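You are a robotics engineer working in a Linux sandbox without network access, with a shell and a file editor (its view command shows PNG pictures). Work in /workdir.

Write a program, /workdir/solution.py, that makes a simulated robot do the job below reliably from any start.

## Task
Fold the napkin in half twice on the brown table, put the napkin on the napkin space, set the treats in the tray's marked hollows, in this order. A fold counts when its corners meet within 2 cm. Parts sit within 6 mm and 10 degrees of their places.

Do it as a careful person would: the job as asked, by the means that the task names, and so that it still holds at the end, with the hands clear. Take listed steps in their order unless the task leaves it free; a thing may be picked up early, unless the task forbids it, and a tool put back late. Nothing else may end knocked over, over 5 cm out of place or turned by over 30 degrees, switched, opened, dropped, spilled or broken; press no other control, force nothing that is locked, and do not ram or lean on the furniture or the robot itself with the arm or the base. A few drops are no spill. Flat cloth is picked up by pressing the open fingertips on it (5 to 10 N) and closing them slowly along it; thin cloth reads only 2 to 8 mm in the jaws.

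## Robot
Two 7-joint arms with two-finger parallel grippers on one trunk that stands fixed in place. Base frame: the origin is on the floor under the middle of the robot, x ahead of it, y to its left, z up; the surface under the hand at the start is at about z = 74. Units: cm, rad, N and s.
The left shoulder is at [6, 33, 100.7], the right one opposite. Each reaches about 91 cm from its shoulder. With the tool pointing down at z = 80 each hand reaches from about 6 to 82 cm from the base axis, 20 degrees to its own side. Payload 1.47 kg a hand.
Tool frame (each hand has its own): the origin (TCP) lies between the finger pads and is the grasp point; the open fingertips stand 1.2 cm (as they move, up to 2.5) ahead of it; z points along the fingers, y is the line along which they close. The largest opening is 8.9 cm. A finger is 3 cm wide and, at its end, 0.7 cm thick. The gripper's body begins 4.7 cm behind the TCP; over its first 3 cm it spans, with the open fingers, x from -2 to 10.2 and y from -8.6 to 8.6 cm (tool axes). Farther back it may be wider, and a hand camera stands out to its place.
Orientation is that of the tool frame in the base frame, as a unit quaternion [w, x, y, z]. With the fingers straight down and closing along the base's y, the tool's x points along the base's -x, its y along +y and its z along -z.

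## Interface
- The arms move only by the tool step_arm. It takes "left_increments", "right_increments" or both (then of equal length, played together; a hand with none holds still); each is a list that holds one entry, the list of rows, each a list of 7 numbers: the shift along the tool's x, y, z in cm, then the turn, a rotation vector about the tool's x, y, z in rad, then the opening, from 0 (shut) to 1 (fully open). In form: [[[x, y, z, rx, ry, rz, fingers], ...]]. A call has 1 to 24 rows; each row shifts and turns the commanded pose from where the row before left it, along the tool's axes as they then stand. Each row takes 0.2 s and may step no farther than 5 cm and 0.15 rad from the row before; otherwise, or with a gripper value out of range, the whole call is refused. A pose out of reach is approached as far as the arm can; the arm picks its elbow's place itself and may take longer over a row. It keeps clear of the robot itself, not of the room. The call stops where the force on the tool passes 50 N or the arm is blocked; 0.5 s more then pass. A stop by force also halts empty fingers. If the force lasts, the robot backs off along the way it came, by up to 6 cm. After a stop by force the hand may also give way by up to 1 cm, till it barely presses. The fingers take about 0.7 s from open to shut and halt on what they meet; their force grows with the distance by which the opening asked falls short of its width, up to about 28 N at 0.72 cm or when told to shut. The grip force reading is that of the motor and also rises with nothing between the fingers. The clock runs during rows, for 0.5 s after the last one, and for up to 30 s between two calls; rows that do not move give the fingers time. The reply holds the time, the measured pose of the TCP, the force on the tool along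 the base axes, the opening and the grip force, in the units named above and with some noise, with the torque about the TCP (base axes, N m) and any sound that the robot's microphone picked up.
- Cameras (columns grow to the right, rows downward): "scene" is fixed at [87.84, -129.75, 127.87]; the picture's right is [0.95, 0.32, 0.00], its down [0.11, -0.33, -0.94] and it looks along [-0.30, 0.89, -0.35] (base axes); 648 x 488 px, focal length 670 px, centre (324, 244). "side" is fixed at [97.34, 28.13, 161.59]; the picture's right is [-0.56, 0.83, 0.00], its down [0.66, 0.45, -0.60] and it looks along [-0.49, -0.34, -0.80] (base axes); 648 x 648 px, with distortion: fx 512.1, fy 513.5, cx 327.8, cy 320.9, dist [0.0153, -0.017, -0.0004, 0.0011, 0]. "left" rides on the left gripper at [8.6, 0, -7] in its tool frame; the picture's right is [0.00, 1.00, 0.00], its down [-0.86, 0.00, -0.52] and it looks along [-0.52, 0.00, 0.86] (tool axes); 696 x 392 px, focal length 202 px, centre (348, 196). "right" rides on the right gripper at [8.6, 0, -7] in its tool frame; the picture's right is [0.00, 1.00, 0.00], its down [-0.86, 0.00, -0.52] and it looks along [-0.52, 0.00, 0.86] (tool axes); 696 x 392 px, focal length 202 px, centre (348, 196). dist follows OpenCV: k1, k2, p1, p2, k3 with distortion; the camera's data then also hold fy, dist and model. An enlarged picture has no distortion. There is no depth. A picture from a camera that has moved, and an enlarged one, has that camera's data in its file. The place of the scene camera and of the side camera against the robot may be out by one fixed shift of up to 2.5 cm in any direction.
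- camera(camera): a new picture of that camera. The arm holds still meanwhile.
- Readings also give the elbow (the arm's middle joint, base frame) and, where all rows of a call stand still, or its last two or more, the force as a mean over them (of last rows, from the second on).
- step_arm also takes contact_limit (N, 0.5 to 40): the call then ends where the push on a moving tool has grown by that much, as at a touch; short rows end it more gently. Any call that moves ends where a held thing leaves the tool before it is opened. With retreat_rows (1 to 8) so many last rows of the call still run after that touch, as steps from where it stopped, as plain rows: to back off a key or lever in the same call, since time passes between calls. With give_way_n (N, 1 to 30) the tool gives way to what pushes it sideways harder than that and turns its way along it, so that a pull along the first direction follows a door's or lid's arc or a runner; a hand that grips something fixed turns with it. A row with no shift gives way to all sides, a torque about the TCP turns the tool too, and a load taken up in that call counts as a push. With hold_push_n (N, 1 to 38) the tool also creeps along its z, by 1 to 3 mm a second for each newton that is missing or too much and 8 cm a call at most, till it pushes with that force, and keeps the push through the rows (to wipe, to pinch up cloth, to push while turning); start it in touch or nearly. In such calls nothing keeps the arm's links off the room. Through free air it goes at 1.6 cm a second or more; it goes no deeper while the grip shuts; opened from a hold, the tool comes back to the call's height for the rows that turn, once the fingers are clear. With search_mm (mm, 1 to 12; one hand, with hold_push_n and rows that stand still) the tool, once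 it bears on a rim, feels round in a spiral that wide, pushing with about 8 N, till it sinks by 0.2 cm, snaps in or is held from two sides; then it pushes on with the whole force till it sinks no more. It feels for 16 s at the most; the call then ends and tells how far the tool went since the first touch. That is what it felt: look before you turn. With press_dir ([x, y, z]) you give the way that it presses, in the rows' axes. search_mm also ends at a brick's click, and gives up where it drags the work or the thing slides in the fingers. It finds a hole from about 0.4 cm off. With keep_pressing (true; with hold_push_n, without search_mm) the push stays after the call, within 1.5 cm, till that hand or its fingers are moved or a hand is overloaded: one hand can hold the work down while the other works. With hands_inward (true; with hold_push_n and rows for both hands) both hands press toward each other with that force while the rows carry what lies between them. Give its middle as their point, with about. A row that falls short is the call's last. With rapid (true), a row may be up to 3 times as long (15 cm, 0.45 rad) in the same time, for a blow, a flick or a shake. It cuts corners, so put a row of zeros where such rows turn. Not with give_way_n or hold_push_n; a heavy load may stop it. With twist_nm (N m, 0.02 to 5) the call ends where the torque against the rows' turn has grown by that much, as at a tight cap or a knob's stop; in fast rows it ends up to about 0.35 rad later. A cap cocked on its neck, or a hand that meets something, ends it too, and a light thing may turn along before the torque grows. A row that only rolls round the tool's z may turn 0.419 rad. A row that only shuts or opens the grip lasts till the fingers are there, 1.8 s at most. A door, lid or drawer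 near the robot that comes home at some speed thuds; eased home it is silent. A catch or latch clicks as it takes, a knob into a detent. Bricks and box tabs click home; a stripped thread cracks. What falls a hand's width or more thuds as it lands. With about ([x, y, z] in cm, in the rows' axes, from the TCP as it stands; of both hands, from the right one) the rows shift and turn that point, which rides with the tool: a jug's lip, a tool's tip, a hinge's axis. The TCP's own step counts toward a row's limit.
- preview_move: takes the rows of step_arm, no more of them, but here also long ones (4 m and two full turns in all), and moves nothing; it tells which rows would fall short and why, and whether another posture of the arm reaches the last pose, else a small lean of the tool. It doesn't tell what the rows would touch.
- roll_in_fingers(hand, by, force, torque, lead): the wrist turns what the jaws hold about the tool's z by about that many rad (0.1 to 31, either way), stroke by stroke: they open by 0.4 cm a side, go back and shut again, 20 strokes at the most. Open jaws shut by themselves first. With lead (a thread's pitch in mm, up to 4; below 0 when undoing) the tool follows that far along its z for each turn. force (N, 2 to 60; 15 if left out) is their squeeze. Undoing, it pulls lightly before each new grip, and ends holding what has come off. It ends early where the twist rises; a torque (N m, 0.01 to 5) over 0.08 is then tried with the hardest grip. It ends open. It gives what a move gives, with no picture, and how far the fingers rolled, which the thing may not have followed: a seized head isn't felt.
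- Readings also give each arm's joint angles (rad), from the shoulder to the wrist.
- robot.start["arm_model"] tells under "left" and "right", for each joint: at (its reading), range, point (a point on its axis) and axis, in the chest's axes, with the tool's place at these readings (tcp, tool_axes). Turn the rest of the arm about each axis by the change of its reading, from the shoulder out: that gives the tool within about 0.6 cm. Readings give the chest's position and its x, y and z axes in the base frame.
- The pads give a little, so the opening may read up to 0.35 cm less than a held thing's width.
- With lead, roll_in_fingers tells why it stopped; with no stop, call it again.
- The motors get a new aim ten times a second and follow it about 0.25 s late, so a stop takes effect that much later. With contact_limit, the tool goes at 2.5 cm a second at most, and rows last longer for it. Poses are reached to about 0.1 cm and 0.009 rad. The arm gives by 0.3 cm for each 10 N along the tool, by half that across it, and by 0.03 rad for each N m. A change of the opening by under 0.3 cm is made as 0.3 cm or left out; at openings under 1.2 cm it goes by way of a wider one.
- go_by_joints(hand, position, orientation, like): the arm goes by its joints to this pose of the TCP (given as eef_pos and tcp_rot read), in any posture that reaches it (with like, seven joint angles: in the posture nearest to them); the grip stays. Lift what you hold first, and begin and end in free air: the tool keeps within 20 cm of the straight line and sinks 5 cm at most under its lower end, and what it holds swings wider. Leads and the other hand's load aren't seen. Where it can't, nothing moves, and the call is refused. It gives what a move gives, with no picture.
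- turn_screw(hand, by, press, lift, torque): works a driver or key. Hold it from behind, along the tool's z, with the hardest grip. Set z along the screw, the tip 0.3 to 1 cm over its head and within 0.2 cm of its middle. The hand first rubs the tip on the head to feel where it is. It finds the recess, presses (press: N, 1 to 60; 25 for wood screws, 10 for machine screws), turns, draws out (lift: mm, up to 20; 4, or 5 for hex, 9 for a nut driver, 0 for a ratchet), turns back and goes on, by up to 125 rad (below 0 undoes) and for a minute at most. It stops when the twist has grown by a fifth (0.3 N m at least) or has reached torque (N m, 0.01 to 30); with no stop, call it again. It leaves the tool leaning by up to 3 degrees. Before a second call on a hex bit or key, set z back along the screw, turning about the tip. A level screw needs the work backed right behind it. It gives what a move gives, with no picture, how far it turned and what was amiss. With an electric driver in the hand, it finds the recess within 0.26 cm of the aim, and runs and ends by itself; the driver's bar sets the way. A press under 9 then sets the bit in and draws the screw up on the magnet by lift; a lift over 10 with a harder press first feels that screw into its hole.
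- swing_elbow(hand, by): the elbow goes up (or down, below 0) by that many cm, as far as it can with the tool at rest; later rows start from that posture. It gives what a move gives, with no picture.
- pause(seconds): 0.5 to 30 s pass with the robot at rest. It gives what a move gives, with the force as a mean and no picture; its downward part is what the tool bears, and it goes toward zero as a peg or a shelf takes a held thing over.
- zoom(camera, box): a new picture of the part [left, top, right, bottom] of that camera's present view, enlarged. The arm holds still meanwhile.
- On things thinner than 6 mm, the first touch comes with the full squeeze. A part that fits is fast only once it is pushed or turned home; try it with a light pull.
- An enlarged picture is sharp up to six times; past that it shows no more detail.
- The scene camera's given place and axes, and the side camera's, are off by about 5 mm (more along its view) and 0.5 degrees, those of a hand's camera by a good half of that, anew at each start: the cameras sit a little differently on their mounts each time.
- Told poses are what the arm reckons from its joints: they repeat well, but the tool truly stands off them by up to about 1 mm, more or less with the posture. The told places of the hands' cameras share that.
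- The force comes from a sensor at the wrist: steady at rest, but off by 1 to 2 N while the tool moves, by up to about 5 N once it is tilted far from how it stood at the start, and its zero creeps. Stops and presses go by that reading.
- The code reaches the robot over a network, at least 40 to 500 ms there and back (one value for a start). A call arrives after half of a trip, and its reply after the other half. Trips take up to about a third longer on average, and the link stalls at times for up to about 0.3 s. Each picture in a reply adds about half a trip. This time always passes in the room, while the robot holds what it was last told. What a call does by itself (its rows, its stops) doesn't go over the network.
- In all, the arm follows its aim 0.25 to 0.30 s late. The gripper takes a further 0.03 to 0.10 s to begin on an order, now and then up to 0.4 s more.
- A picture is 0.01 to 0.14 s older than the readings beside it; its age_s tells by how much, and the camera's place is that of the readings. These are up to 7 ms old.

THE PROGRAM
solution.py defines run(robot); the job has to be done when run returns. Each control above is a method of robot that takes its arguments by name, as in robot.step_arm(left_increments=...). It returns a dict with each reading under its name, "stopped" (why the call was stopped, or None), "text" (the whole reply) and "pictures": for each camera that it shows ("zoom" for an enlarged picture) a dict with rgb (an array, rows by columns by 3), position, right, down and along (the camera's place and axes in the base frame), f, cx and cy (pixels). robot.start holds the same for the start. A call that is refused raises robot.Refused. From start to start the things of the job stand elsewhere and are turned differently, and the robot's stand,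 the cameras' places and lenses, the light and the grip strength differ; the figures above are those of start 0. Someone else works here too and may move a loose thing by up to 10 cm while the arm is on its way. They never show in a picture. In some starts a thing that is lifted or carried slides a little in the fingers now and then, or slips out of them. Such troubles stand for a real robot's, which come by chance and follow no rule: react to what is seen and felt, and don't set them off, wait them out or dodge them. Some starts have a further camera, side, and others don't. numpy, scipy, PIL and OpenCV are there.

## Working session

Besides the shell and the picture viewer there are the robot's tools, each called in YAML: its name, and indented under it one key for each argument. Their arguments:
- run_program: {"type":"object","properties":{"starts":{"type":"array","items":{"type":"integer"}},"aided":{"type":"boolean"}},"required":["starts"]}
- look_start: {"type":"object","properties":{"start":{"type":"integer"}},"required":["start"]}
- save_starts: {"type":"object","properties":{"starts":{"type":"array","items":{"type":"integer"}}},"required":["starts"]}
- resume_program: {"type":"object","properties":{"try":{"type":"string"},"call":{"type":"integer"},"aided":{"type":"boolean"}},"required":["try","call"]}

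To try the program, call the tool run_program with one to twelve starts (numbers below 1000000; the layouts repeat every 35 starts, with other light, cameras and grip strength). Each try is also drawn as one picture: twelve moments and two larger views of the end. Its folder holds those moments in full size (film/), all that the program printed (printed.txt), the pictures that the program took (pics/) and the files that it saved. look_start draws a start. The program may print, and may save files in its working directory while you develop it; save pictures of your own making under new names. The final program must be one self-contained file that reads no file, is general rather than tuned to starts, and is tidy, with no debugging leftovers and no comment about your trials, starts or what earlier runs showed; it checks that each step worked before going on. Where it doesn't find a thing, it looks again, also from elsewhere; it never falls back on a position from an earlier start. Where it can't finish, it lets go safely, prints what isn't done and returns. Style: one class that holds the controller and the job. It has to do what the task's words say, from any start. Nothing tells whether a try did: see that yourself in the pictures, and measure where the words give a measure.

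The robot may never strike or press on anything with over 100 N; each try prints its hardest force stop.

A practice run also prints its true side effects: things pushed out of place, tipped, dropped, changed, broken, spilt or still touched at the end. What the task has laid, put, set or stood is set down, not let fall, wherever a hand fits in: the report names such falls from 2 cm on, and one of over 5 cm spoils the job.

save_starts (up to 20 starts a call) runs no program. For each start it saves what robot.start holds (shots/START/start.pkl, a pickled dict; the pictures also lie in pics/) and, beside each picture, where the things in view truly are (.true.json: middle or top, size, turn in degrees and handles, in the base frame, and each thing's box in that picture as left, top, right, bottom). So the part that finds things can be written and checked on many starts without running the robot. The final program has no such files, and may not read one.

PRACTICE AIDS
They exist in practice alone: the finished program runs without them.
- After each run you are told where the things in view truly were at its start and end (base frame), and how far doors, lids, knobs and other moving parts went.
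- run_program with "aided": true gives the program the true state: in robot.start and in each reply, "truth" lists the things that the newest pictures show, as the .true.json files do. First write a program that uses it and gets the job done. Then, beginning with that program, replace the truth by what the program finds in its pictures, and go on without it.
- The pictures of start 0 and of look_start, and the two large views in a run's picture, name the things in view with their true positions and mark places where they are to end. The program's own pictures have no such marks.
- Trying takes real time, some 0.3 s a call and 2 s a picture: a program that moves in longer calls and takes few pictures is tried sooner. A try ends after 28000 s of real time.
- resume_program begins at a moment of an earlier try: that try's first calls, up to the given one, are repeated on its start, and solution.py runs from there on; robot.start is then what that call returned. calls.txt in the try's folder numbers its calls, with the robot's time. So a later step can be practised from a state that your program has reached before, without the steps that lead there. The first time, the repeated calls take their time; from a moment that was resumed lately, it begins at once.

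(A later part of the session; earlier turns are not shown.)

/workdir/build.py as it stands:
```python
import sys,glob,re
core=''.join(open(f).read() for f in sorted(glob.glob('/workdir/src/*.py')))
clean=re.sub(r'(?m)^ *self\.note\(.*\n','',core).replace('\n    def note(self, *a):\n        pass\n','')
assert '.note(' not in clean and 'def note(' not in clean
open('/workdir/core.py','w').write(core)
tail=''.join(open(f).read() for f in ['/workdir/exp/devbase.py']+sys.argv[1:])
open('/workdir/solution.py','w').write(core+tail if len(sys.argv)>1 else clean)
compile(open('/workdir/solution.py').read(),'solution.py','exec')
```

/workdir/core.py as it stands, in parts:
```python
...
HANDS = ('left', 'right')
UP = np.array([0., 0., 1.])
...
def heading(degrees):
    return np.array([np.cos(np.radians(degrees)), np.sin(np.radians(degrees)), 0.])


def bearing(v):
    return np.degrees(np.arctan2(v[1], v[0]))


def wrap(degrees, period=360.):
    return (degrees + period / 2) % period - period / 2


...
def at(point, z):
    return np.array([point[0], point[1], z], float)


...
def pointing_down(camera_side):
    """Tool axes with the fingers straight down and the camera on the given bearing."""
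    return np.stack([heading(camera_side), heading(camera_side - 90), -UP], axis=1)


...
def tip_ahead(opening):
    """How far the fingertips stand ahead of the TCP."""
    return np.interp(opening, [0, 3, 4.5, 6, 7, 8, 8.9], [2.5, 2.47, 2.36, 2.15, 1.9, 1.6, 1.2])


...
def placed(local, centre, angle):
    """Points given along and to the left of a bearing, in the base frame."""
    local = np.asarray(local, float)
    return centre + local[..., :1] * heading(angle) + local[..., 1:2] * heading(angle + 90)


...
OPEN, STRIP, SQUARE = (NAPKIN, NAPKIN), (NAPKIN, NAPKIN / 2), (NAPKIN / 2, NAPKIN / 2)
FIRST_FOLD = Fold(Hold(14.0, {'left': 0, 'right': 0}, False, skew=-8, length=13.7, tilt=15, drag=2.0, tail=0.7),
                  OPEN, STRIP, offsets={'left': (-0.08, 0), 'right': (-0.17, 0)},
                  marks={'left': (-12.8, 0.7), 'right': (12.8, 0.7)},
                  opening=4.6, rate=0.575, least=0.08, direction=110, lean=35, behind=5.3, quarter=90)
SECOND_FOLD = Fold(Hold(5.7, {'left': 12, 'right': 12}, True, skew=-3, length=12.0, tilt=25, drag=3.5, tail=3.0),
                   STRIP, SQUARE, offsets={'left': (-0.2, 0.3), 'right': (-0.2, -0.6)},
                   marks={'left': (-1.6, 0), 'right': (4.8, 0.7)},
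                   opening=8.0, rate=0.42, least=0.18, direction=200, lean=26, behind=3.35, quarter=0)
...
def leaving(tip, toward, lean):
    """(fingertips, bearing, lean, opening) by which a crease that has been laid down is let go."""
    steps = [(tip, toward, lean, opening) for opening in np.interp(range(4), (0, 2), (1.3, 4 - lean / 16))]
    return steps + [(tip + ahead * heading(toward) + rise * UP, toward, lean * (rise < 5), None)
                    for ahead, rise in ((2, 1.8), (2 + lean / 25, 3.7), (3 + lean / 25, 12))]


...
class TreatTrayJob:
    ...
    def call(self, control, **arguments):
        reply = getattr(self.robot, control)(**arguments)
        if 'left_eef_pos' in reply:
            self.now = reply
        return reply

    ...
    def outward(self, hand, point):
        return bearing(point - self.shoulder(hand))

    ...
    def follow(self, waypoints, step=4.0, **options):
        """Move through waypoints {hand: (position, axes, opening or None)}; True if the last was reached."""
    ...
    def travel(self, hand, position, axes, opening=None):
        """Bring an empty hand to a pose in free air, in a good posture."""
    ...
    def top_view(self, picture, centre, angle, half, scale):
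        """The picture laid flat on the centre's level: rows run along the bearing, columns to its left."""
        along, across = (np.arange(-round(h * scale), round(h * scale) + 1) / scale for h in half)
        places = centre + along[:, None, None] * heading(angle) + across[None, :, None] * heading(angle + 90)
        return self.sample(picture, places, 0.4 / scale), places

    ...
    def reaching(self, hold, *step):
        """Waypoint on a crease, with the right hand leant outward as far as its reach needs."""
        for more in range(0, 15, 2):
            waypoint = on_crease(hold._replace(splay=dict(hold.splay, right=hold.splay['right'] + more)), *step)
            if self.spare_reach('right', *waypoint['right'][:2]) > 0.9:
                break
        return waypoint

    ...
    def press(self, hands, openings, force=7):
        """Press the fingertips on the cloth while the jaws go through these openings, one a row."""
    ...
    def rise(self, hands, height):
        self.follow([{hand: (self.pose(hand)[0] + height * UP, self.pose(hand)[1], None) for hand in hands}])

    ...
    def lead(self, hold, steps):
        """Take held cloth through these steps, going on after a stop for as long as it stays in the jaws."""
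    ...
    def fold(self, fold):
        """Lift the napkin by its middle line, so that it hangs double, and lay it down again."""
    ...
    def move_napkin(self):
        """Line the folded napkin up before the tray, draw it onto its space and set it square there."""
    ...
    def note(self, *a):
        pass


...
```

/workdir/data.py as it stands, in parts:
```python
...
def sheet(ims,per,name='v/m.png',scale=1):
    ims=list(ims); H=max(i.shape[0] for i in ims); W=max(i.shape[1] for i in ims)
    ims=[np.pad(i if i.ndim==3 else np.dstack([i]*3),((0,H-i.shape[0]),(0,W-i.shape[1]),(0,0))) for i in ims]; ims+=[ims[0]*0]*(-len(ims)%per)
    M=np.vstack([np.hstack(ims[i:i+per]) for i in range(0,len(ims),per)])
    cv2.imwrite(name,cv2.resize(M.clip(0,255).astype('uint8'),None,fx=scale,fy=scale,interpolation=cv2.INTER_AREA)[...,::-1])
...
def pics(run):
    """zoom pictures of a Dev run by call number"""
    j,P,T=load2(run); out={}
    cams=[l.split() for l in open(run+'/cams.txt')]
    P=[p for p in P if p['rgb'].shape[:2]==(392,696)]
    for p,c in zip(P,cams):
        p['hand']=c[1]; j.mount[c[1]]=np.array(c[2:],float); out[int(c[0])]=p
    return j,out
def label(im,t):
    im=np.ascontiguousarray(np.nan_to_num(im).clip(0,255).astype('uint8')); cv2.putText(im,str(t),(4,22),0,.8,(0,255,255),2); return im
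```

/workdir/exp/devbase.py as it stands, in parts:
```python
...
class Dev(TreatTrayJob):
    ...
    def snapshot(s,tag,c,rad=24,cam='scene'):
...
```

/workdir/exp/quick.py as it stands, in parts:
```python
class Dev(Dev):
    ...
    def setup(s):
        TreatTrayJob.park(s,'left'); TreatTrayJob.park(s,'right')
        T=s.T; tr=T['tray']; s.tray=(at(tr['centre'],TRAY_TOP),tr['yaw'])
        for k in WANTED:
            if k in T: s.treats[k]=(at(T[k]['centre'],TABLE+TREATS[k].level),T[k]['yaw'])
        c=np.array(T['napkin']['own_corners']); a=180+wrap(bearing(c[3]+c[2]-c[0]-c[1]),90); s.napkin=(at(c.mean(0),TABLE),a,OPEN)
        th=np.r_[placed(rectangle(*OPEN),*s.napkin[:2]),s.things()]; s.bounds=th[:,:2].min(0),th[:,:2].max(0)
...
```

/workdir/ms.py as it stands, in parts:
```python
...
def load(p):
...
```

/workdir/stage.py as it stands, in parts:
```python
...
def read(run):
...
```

```bash
cd /workdir && cat > aimreg.py <<'EOF'
import pickle,numpy as np
R=pickle.load(open('aimck.pkl','rb'))
F={}
def f(n,g): F[n]=np.array([g(r) for r in R],float)
f('LminusR',lambda r:np.mean(np.subtract(r['d']['leftline'],r['d']['rightline'])[1:]))
f('aimdiff',lambda r:r['d']['left'][0]-r['d']['right'][0])
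f('aim-tru diff',lambda r:(r['d']['left'][0]-r['tru']['left'])-(r['d']['right'][0]-r['tru']['right']))
f('Lslant',lambda r:r['d']['leftline'][0]-r['d']['left'][0])
f('Rslant',lambda r:r['d']['rightline'][0]-r['d']['rightline'][3])
f('ang',lambda r:r['ang'])
f('Racross',lambda r:r['d']['right'][1]); f('Lacross',lambda r:r['d']['left'][1])
f('s03al',lambda r:r['st'][0][0]-r['st'][0][3]); f('s12al',lambda r:r['st'][0][1]-r['st'][0][2])
f('s03ac',lambda r:r['st'][1][0]-r['st'][1][3]); f('s12ac',lambda r:r['st'][1][1]-r['st'][1][2])
f('lean',lambda r:min(r['plan'][3],26)); f('dir',lambda r:r['plan'][2]); f('turn',lambda r:r['plan'][2]-r['a']); f('a',lambda r:r['a']); f('top',lambda r:r['top']); f('x',lambda r:r['plan'][0]); f('y',lambda r:r['plan'][1])
Y=np.array([r['md'] for r in R])
for n,x in F.items():
    print('%-13s sd %.2f'%(n,x.std()),' '.join('%5.2f'%np.corrcoef(x,Y[:,k])[0,1] for k in range(6)),'slope3 %.2f'%np.polyfit(x,Y[:,3],1)[0])
print(Y.mean(0),Y.std(0))
EOF
python aimreg.py; grep -h SHORT runs/06[5-8]*/log.txt | grep left | cut -c1-100 | head -50
```

```text
LminusR       sd 0.15 -0.02 -0.03  0.17  0.05 -0.17 -0.06 slope3 0.14
aimdiff       sd 0.15  0.00  0.09  0.21  0.06 -0.10 -0.03 slope3 0.19
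aim-tru diff  sd 0.19 -0.03 -0.06  0.20  0.11 -0.22 -0.08 slope3 0.26
Lslant        sd 0.04  0.30 -0.13 -0.26  0.11 -0.02 -0.25 slope3 1.21
Rslant        sd 0.08  0.21  0.24  0.01  0.06  0.13 -0.09 slope3 0.37
ang           sd 0.42  0.07  0.32 -0.09 -0.14  0.35  0.13 slope3 -0.16
Racross       sd 0.08  0.22  0.04 -0.24  0.19 -0.01 -0.20 slope3 1.18
Lacross       sd 0.19  0.07  0.14  0.05 -0.18 -0.03  0.18 slope3 -0.43
s03al         sd 0.20  0.36  0.48 -0.18 -0.05  0.22  0.05 slope3 -0.11
s12al         sd 0.18  0.38 -0.08 -0.64  0.10  0.31 -0.18 slope3 0.26
s03ac         sd 0.29  0.27 -0.05 -0.55  0.12  0.42 -0.08 slope3 0.20
s12ac         sd 0.17  0.02 -0.36 -0.02  0.08 -0.29  0.10 slope3 0.23
lean          sd 5.46  0.31  0.03 -0.25  0.04  0.17 -0.25 slope3 0.00
dir           sd 6.12  0.35  0.06 -0.31  0.05  0.16 -0.26 slope3 0.00
turn          sd 6.65  0.32  0.02 -0.36  0.01  0.17 -0.25 slope3 0.00
a             sd 3.62 -0.00  0.06  0.14  0.06 -0.03  0.01 slope3 0.01
top           sd 0.24 -0.23  0.07  0.27  0.00 -0.27  0.26 slope3 0.01
x             sd 1.46  0.40 -0.04 -0.17  0.04  0.08 -0.36 slope3 0.01
y             sd 4.58 -0.24 -0.09  0.27 -0.02 -0.17  0.20 slope3 -0.00
[-0.18586957 -0.29130435 -0.35        0.10978261  0.03043478 -0.25869565] [0.3340566  0.31403827 0.42208077 0.46772107 0.34254137 0.32742479]
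51|102 SHORT {'left': array([ 0.1, -0.2, -0.7]), 'right': array([-0. , -0.1, -0.5])} time_s: 102.1 |
71|146 SHORT {'left': array([-0. ,  0.1, -0.6]), 'right': array([-0.1, -0.1, -0.9])} time_s: 146.1 |
69|173 SHORT {'left': array([-0. ,  0.1, -0.4]), 'right': array([-0. , -0.2, -0.6])} time_s: 172.7 |
55|122 SHORT {'left': array([-0.2,  0.1, -0.5]), 'right': array([-0.2, -0.2, -0.5])} time_s: 122.0 |
69|145 SHORT {'left': array([-0.2,  0. , -0.4]), 'right': array([-0.1, -0.1, -0.6])} time_s: 145.4 |
46|88 SHORT {'left': array([ 0. , -0. , -0.5]), 'right': array([-0. , -0.2, -0.6])} time_s: 87.6 | l
67|140 SHORT {'left': array([-0.1, -0.1, -0.5]), 'right': array([-0. , -0.2, -0.6])} time_s: 140.4 |
102|209 SHORT {'right': array([ 0.1,  0.1, -0.6])} time_s: 209.4 | left_eef_pos: [42.01, 46.94, 110.
40|90 SHORT {'left': array([-0. , -0. , -0.5]), 'right': array([-0.2, -0.1, -0.7])} time_s: 89.6 | l
60|139 SHORT {'left': array([-0.1,  0.1, -0.3]), 'right': array([-0.1, -0.1, -0.7])} time_s: 138.8 |
100|220 SHORT {'right': array([ 0.1,  0.1, -0.6])} time_s: 220.0 | left_eef_pos: [42.07, 46.95, 110.
80|206 SHORT {'left': array([-0. ,  0. , -0.4]), 'right': array([-0. , -0.1, -0.8])} time_s: 206.3 |
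55|116 SHORT {'left': array([-0.2,  0.1, -0.5]), 'right': array([-0.1, -0.1, -0.7])} time_s: 116.2 |
55|140 SHORT {'left': array([-0.1, -0. , -0.5]), 'right': array([-0.1, -0.2, -0.6])} time_s: 140.0 |
69|165 SHORT {'left': array([-0. ,  0. , -0.5]), 'right': array([-0. , -0.1, -0.8])} time_s: 165.3 |
55|116 SHORT {'left': array([-0. ,  0.1, -0.4]), 'right': array([-0.2, -0. , -0.6])} time_s: 115.6 |
55|139 SHORT {'left': array([-0.1,  0.1, -0.5]), 'right': array([-0.1, -0. , -0.8])} time_s: 138.7 |
90|218 SHORT {'right': array([ 0.1,  0.1, -0.6])} time_s: 217.8 | left_eef_pos: [42.01, 47.06, 110.7
69|158 SHORT {'left': array([-0.2,  0.2, -0.6]), 'right': array([-0.1, -0.2, -0.5])} time_s: 158.1 |
55|129 SHORT {'left': array([-0.1,  0. , -0.4]), 'right': array([-0.1, -0.1, -0.7])} time_s: 128.9 |
93|205 SHORT {'left': array([ 0.1,  0. , -0.7])} time_s: 204.9 | left_eef_pos: [43.95, -6.34, 76.43]
89|175 SHORT {'right': array([ 0.1, -0. , -0.6])} time_s: 175.2 | left_eef_pos: [42.01, 47.01, 110.7
59|144 SHORT {'left': array([-0.2,  0.1, -0.5]), 'right': array([-0.1, -0.2, -0.7])} time_s: 144.3 |
99|234 SHORT {'right': array([-0. , -0. , -0.6])} time_s: 233.7 | left_eef_pos: [41.98, 47.01, 110.7
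55|121 SHORT {'left': array([-0.1, -0. , -0.6]), 'right': array([-0.1, -0.2, -0.6])} time_s: 121.4 |
90|188 SHORT {'right': array([ 0. ,  0. , -0.6])} time_s: 187.8 | left_eef_pos: [41.98, 47.01, 110.7
55|113 SHORT {'left': array([ 0.1, -0.1, -0.3]), 'right': array([-0. , -0.1, -0.7])} time_s: 113.3 |
55|118 SHORT {'left': array([-0.1, -0.1, -0.5]), 'right': array([-0. , -0. , -0.7])} time_s: 118.3 |
55|145 SHORT {'left': array([-0.1,  0. , -0.6]), 'right': array([-0.1, -0.2, -0.8])} time_s: 144.8 |
55|122 SHORT {'left': array([-0.2,  0.2, -0.5]), 'right': array([-0.1, -0.1, -0.7])} time_s: 121.7 |
36|84 SHORT {'left': array([-0.3, -0.1, -0.5]), 'right': array([-0.2, -0. , -0.5])} time_s: 83.7 | l
56|139 SHORT {'left': array([-0.1,  0. , -0.4]), 'right': array([-0.1, -0.1, -0.9])} time_s: 139.0 |
55|127 SHORT {'left': array([-0. ,  0. , -0.6]), 'right': array([-0. , -0.1, -0.7])} time_s: 127.3 |
69|142 SHORT {'left': array([-0.2,  0. , -0.5]), 'right': array([-0.2, -0.1, -0.6])} time_s: 141.7 |
59|123 SHORT {'left': array([-0.1, -0.1, -0.6]), 'right': array([-0.1, -0. , -0.6])} time_s: 122.8 |
79|171 SHORT {'left': array([-0.2, -0.1, -0.5]), 'right': array([-0.1, -0.2, -0.8])} time_s: 170.8 |
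55|141 SHORT {'left': array([-0.1,  0.1, -0.4]), 'right': array([ 0. , -0.1, -0.7])} time_s: 141.4 |
55|146 SHORT {'left': array([-0. ,  0. , -0.3]), 'right': array([-0.1, -0.2, -0.6])} time_s: 146.1 |
91|227 SHORT {'right': array([ 0.1,  0.1, -0.6])} time_s: 226.8 | left_eef_pos: [42.02, 46.96, 110.7
55|126 SHORT {'left': array([-0.2, -0.1, -0.4]), 'right': array([-0.1, -0.2, -0.6])} time_s: 126.3 |
55|116 SHORT {'left': array([-0. ,  0.1, -0.5]), 'right': array([-0.1, -0.1, -0.6])} time_s: 116.5 |
69|150 SHORT {'left': array([-0. , -0. , -0.6]), 'right': array([-0.2, -0.2, -0.5])} time_s: 150.3 |
55|138 SHORT {'left': array([-0.2,  0.1, -0.5]), 'right': array([-0.1, -0.2, -0.6])} time_s: 137.5 |
70|162 SHORT {'left': array([-0.1,  0.1, -0.4]), 'right': array([-0. , -0.1, -0.8])} time_s: 161.7 |
55|134 SHORT {'left': array([-0.1,  0. , -0.6]), 'right': array([ 0.1, -0.1, -0.7])} time_s: 133.5 |
79|157 SHORT {'left': array([-0.1,  0.1, -0.5]), 'right': array([-0.1, -0.1, -0.7])} time_s: 157.0 |
59|135 SHORT {'left': array([-0.2,  0.1, -0.6]), 'right': array([-0. , -0.1, -0.6])} time_s: 135.2 |
99|224 SHORT {'right': array([ 0.2,  0.1, -0.6])} time_s: 223.8 | left_eef_pos: [41.95, 46.94, 110.7
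69|166 SHORT {'left': array([-0.1,  0.1, -0.3]), 'right': array([-0.2, -0.2, -0.6])} time_s: 166.5 |
70|150 SHORT {'left': array([-0.1,  0.1, -0.3]), 'right': array([ 0. , -0.2, -0.8])} time_s: 150.2 |
```

```bash
cd /workdir && cat > sqv.py <<'EOF'
import pickle,re,data,numpy as np,cv2
from core import *
R=sorted(pickle.load(open('aimck.pkl','rb')),key=lambda r:-r['md'][3]); ims=[]
for r in R[:12]+R[17:23]+R[-6:]:
    t=open(r['r']+'/log.txt').read(); j,P=data.pics(r['r'])
    n,m,a=re.search(r'(\d+)\|\d+ CLOTH square .*? at \[(.*?)\] (\S+)',t).groups()
    p=P[max(k for k in P if k<int(n))]
    v,_=j.top_view(p,np.array(m.split(),float),float(a),(10.4,10.4),12.8)
    v=np.nan_to_num(v)[::-1,::-1]; v=255*(v/np.percentile(v[...,0],99)).clip(0,1)**1.0
    ims.append(data.label(v,'%s %.1f %.1f'%(r['r'][-4:],r['md'][3],r['md'][0])))
data.sheet(ims,6)
EOF
python sqv.py
```

```text
(no output)
```

View /workdir/v/m.png

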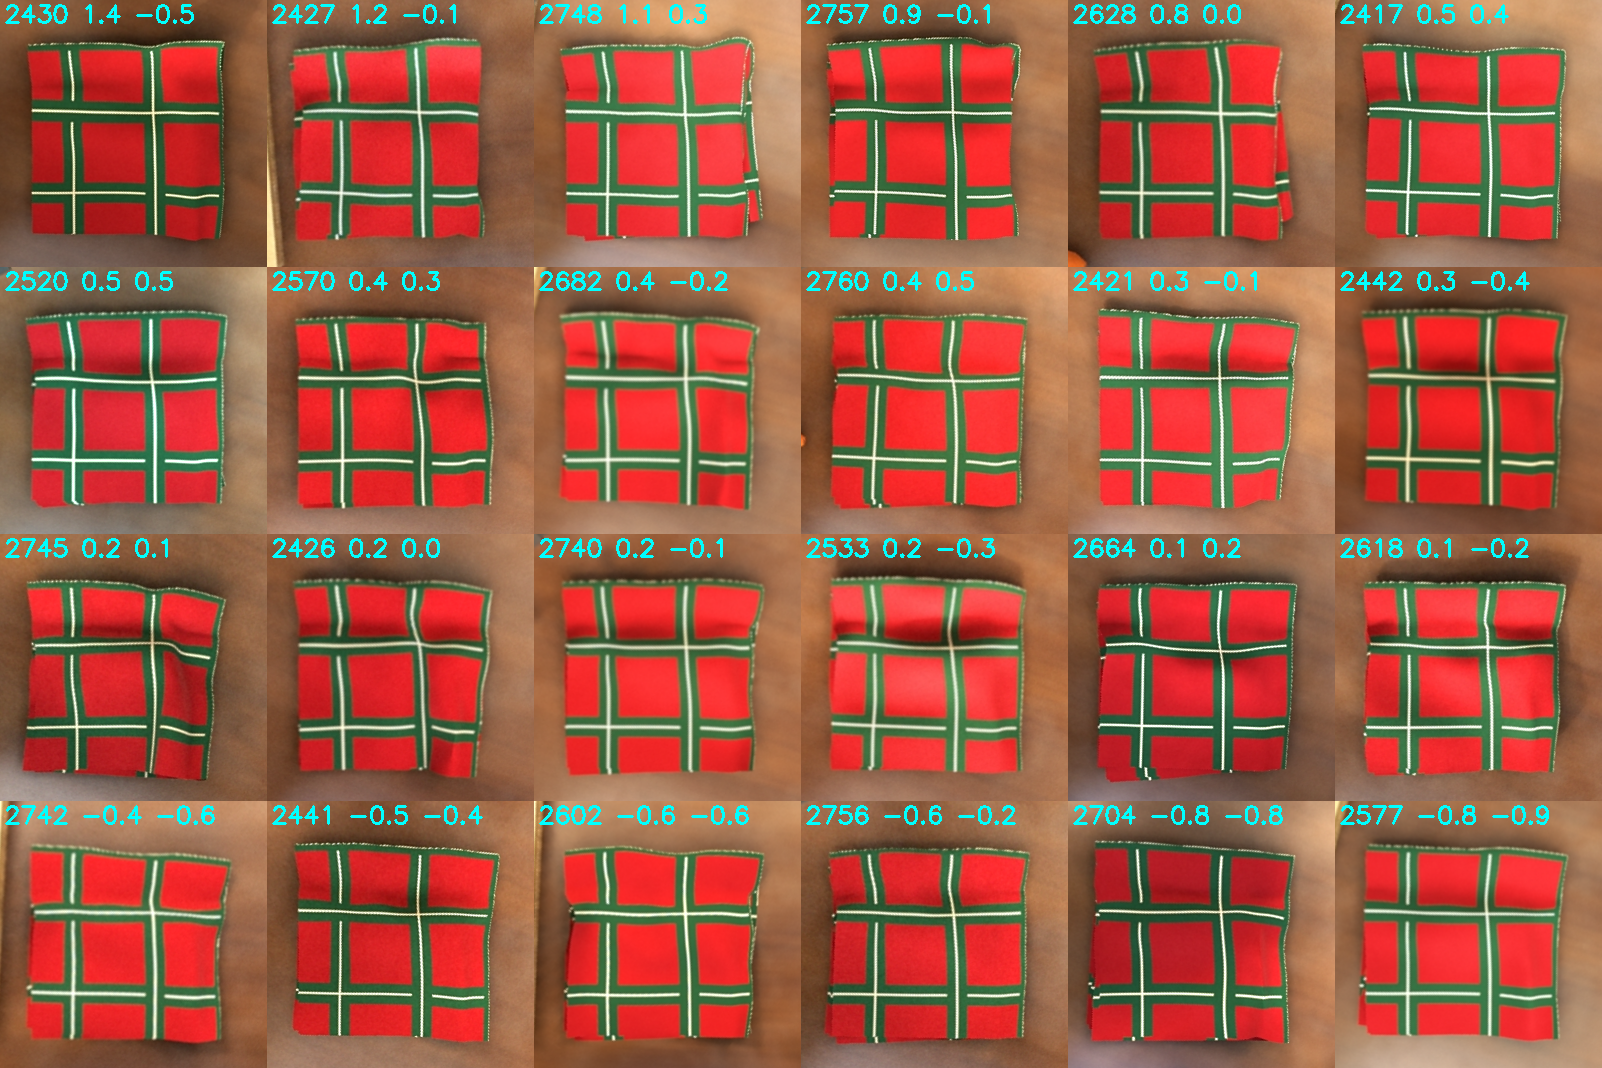

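```bash
cd /workdir && cat > shv.py <<'EOF'
import sys,cv2,numpy as np,glob
rows=[]
for s in sys.argv[1:]:
    im=cv2.imread(glob.glob(f'runs/06[5-8]_start{s}/sheet.png')[0]); r=im[:300,:1600].copy(); cv2.putText(r,s,(4,290),0,.7,(0,255,255),2); rows.append(r[40:])
cv2.imwrite('v/m.png',np.vstack(rows))
EOF
python shv.py 2748 2757 2628 2427 2740
```

```text
(no output)
```

View /workdir/v/m.png

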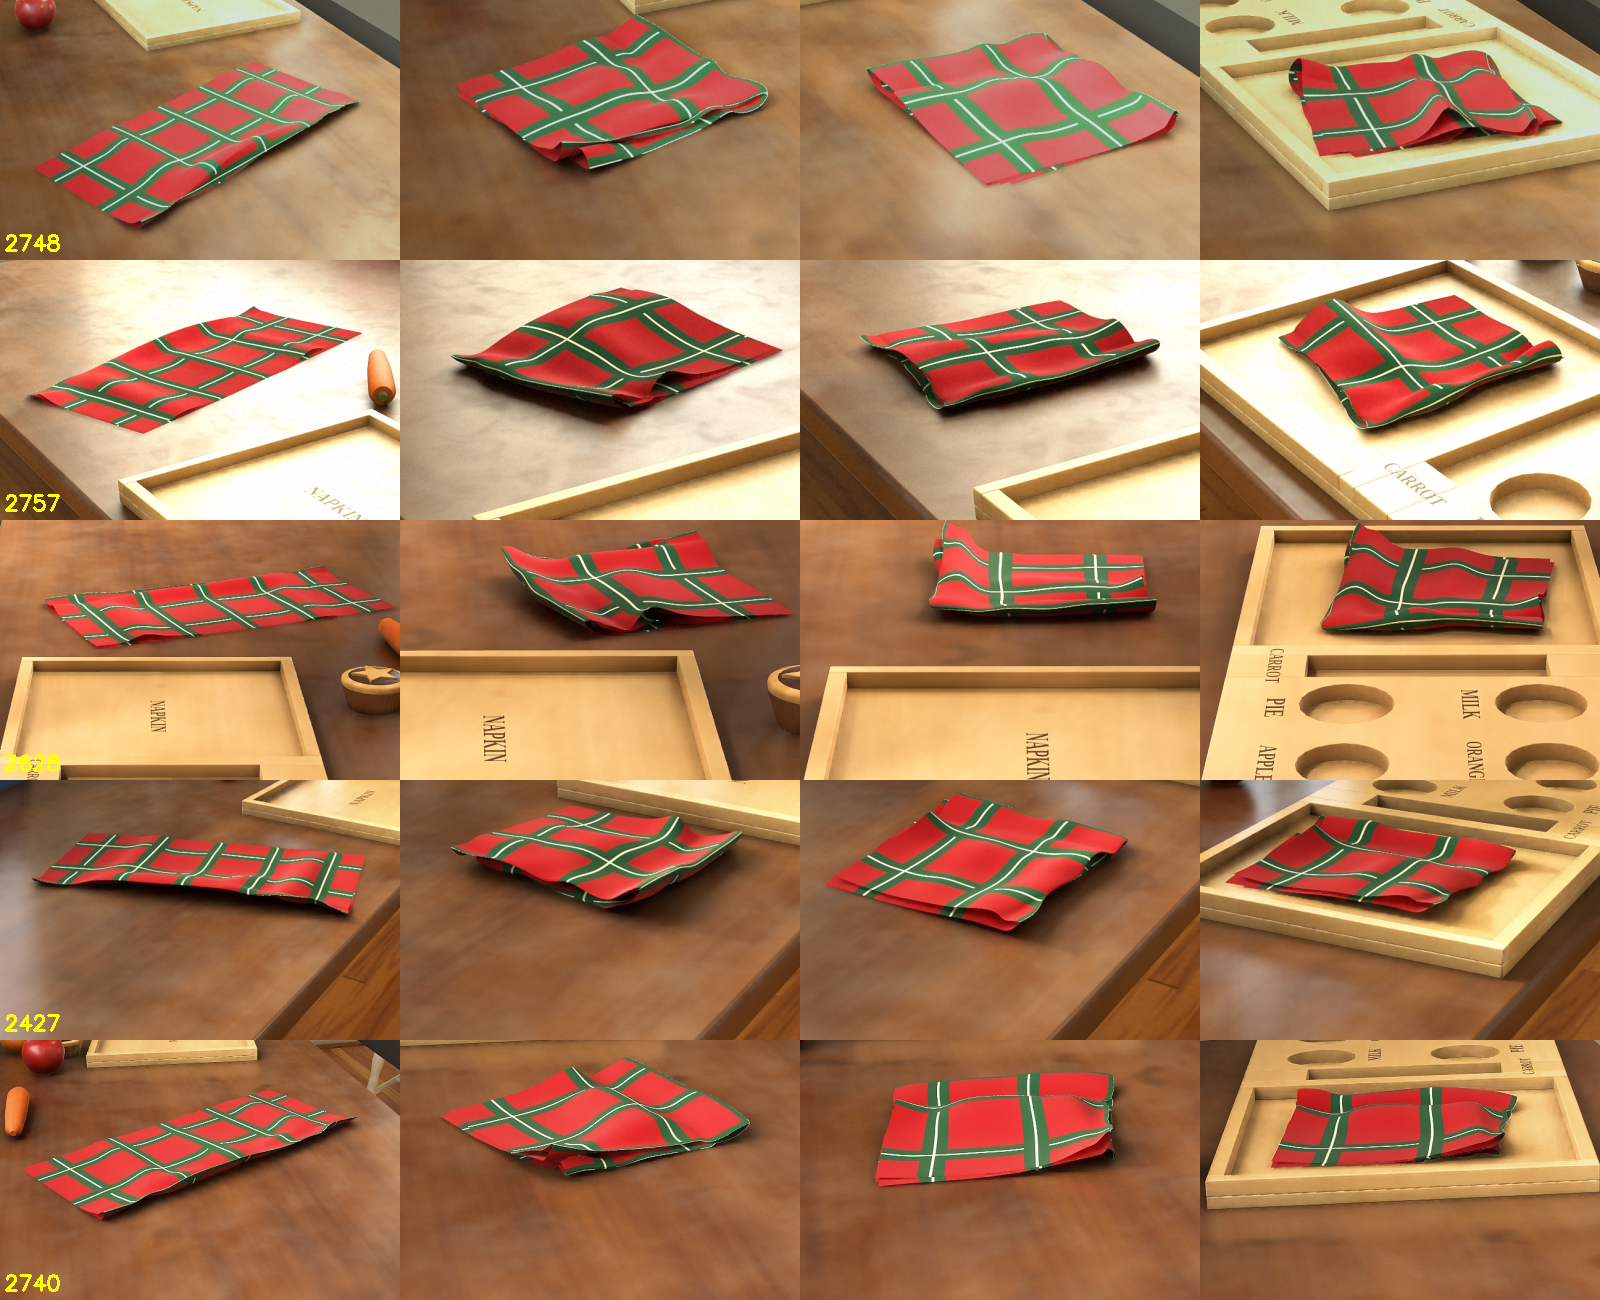

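```bash
cd /workdir && cat > exp/iron.py <<'EOF'
class Dev(Dev):
    def make_way(s): pass
    def corners(s,c=None):
        s.call('zoom',camera='scene',box=[0,0,648,488]); return np.array(s.T['napkin']['own_corners'])
    def offs(s,tag,tip,a):
        c=s.corners(); k=(c-at(tip,74))@np.c_[heading(a),heading(a+90),UP]
        s.note('OFF',tag,'gap',max(np.linalg.norm(p-q) for p in c for q in c),'along',k[:,0].round(2),'across',k[:,1].round(2),'z',k[:,2].round(1),'top',s.T['napkin']['top_z'])
    def lay(s,hold,stages):
        if s.napkin[2]!=STRIP: return super().lay(hold,stages)
        carried,sinking=stages; end,d,lean=sinking[-1]
        l,r=(p+tip_ahead(0)*a[:,2] for p,a in map(s.pose,HANDS))
        s.offs('pinched',(l+r)/2,bearing(r-l)-90+360*(bearing(r-l)<90))
        s.lead(hold,carried); s.lead(hold,sinking); s.offs('base',end,d)
        s.follow([s.reaching(hold,*step) for step in leaving(end,d,lean)])
    def shift_napkin(s,place,direction):
        if place[2]<74.5: super().shift_napkin(place,direction)
    def iron(s,tag,local,line,openings,force):
        m,a,_=s.napkin; side=a+line+90; out=s.outward('right',m)
        ax=pointing_down(out+wrap(side-out,180)); p=at(placed(local,m,a),m[2]+tip_ahead(openings[0])+.7)
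        s.follow([{'right':(p+3.5*UP,ax,openings[0])},{'right':(p,ax,None)}],step=2.5)
        s.press(['right'],np.array(openings),force); s.rise(['right'],4); s.offs(tag,m,a)
@guarded
def run(j):
    k=j.start_no//35%2; j.note('VAR','PS'[k]); F2=SECOND_FOLD._replace(hold=SECOND_FOLD.hold._replace(skew=3))
    j.setup(); j.fold(FIRST_FOLD); j.fold(F2)
    try: j.move_napkin()
    except Failed as e: print(e)
    j.snapshot('tray',j.napkin[0],13); j.offs('tray',*j.napkin[:2])
    j.travel('right',j.napkin[0]+12*UP,pointing_down(j.outward('right',j.napkin[0])))
    if k:
        for i,(l,a) in enumerate([((2,5.3),0),((2,-4.5),0),((2,0),0),((-5.3,-2),90),((0,-2),90),((-3,5.3),0)]):
            j.iron('S%d'%i,l,a,np.r_[[1.5]*4,np.linspace(1.5,8.6,12),8.6],6)
    else:
        for i,(l,a) in enumerate([((4,1.3),90),((4,-1.3),90),((4,3.8),90),((-1.3,-4),0),((1.3,-4),0),((-3.8,-4),0)]):
            j.iron('P%d'%i,l,a,[8.]*10,10)
    j.rise(['right'],10); j.snapshot('end',j.napkin[0],13)
    print(*j.gaps,'real %.0f'%(time.time()-j.t0))
EOF
python build.py exp/quick.py exp/iron.py && python -c "
L=[0,4,5,7,33,34]
print([35*(120+k)+L[k//2] for k in range(12)])"
```

```text
[4200, 4235, 4274, 4309, 4345, 4380, 4417, 4452, 4513, 4548, 4584, 4619]
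```

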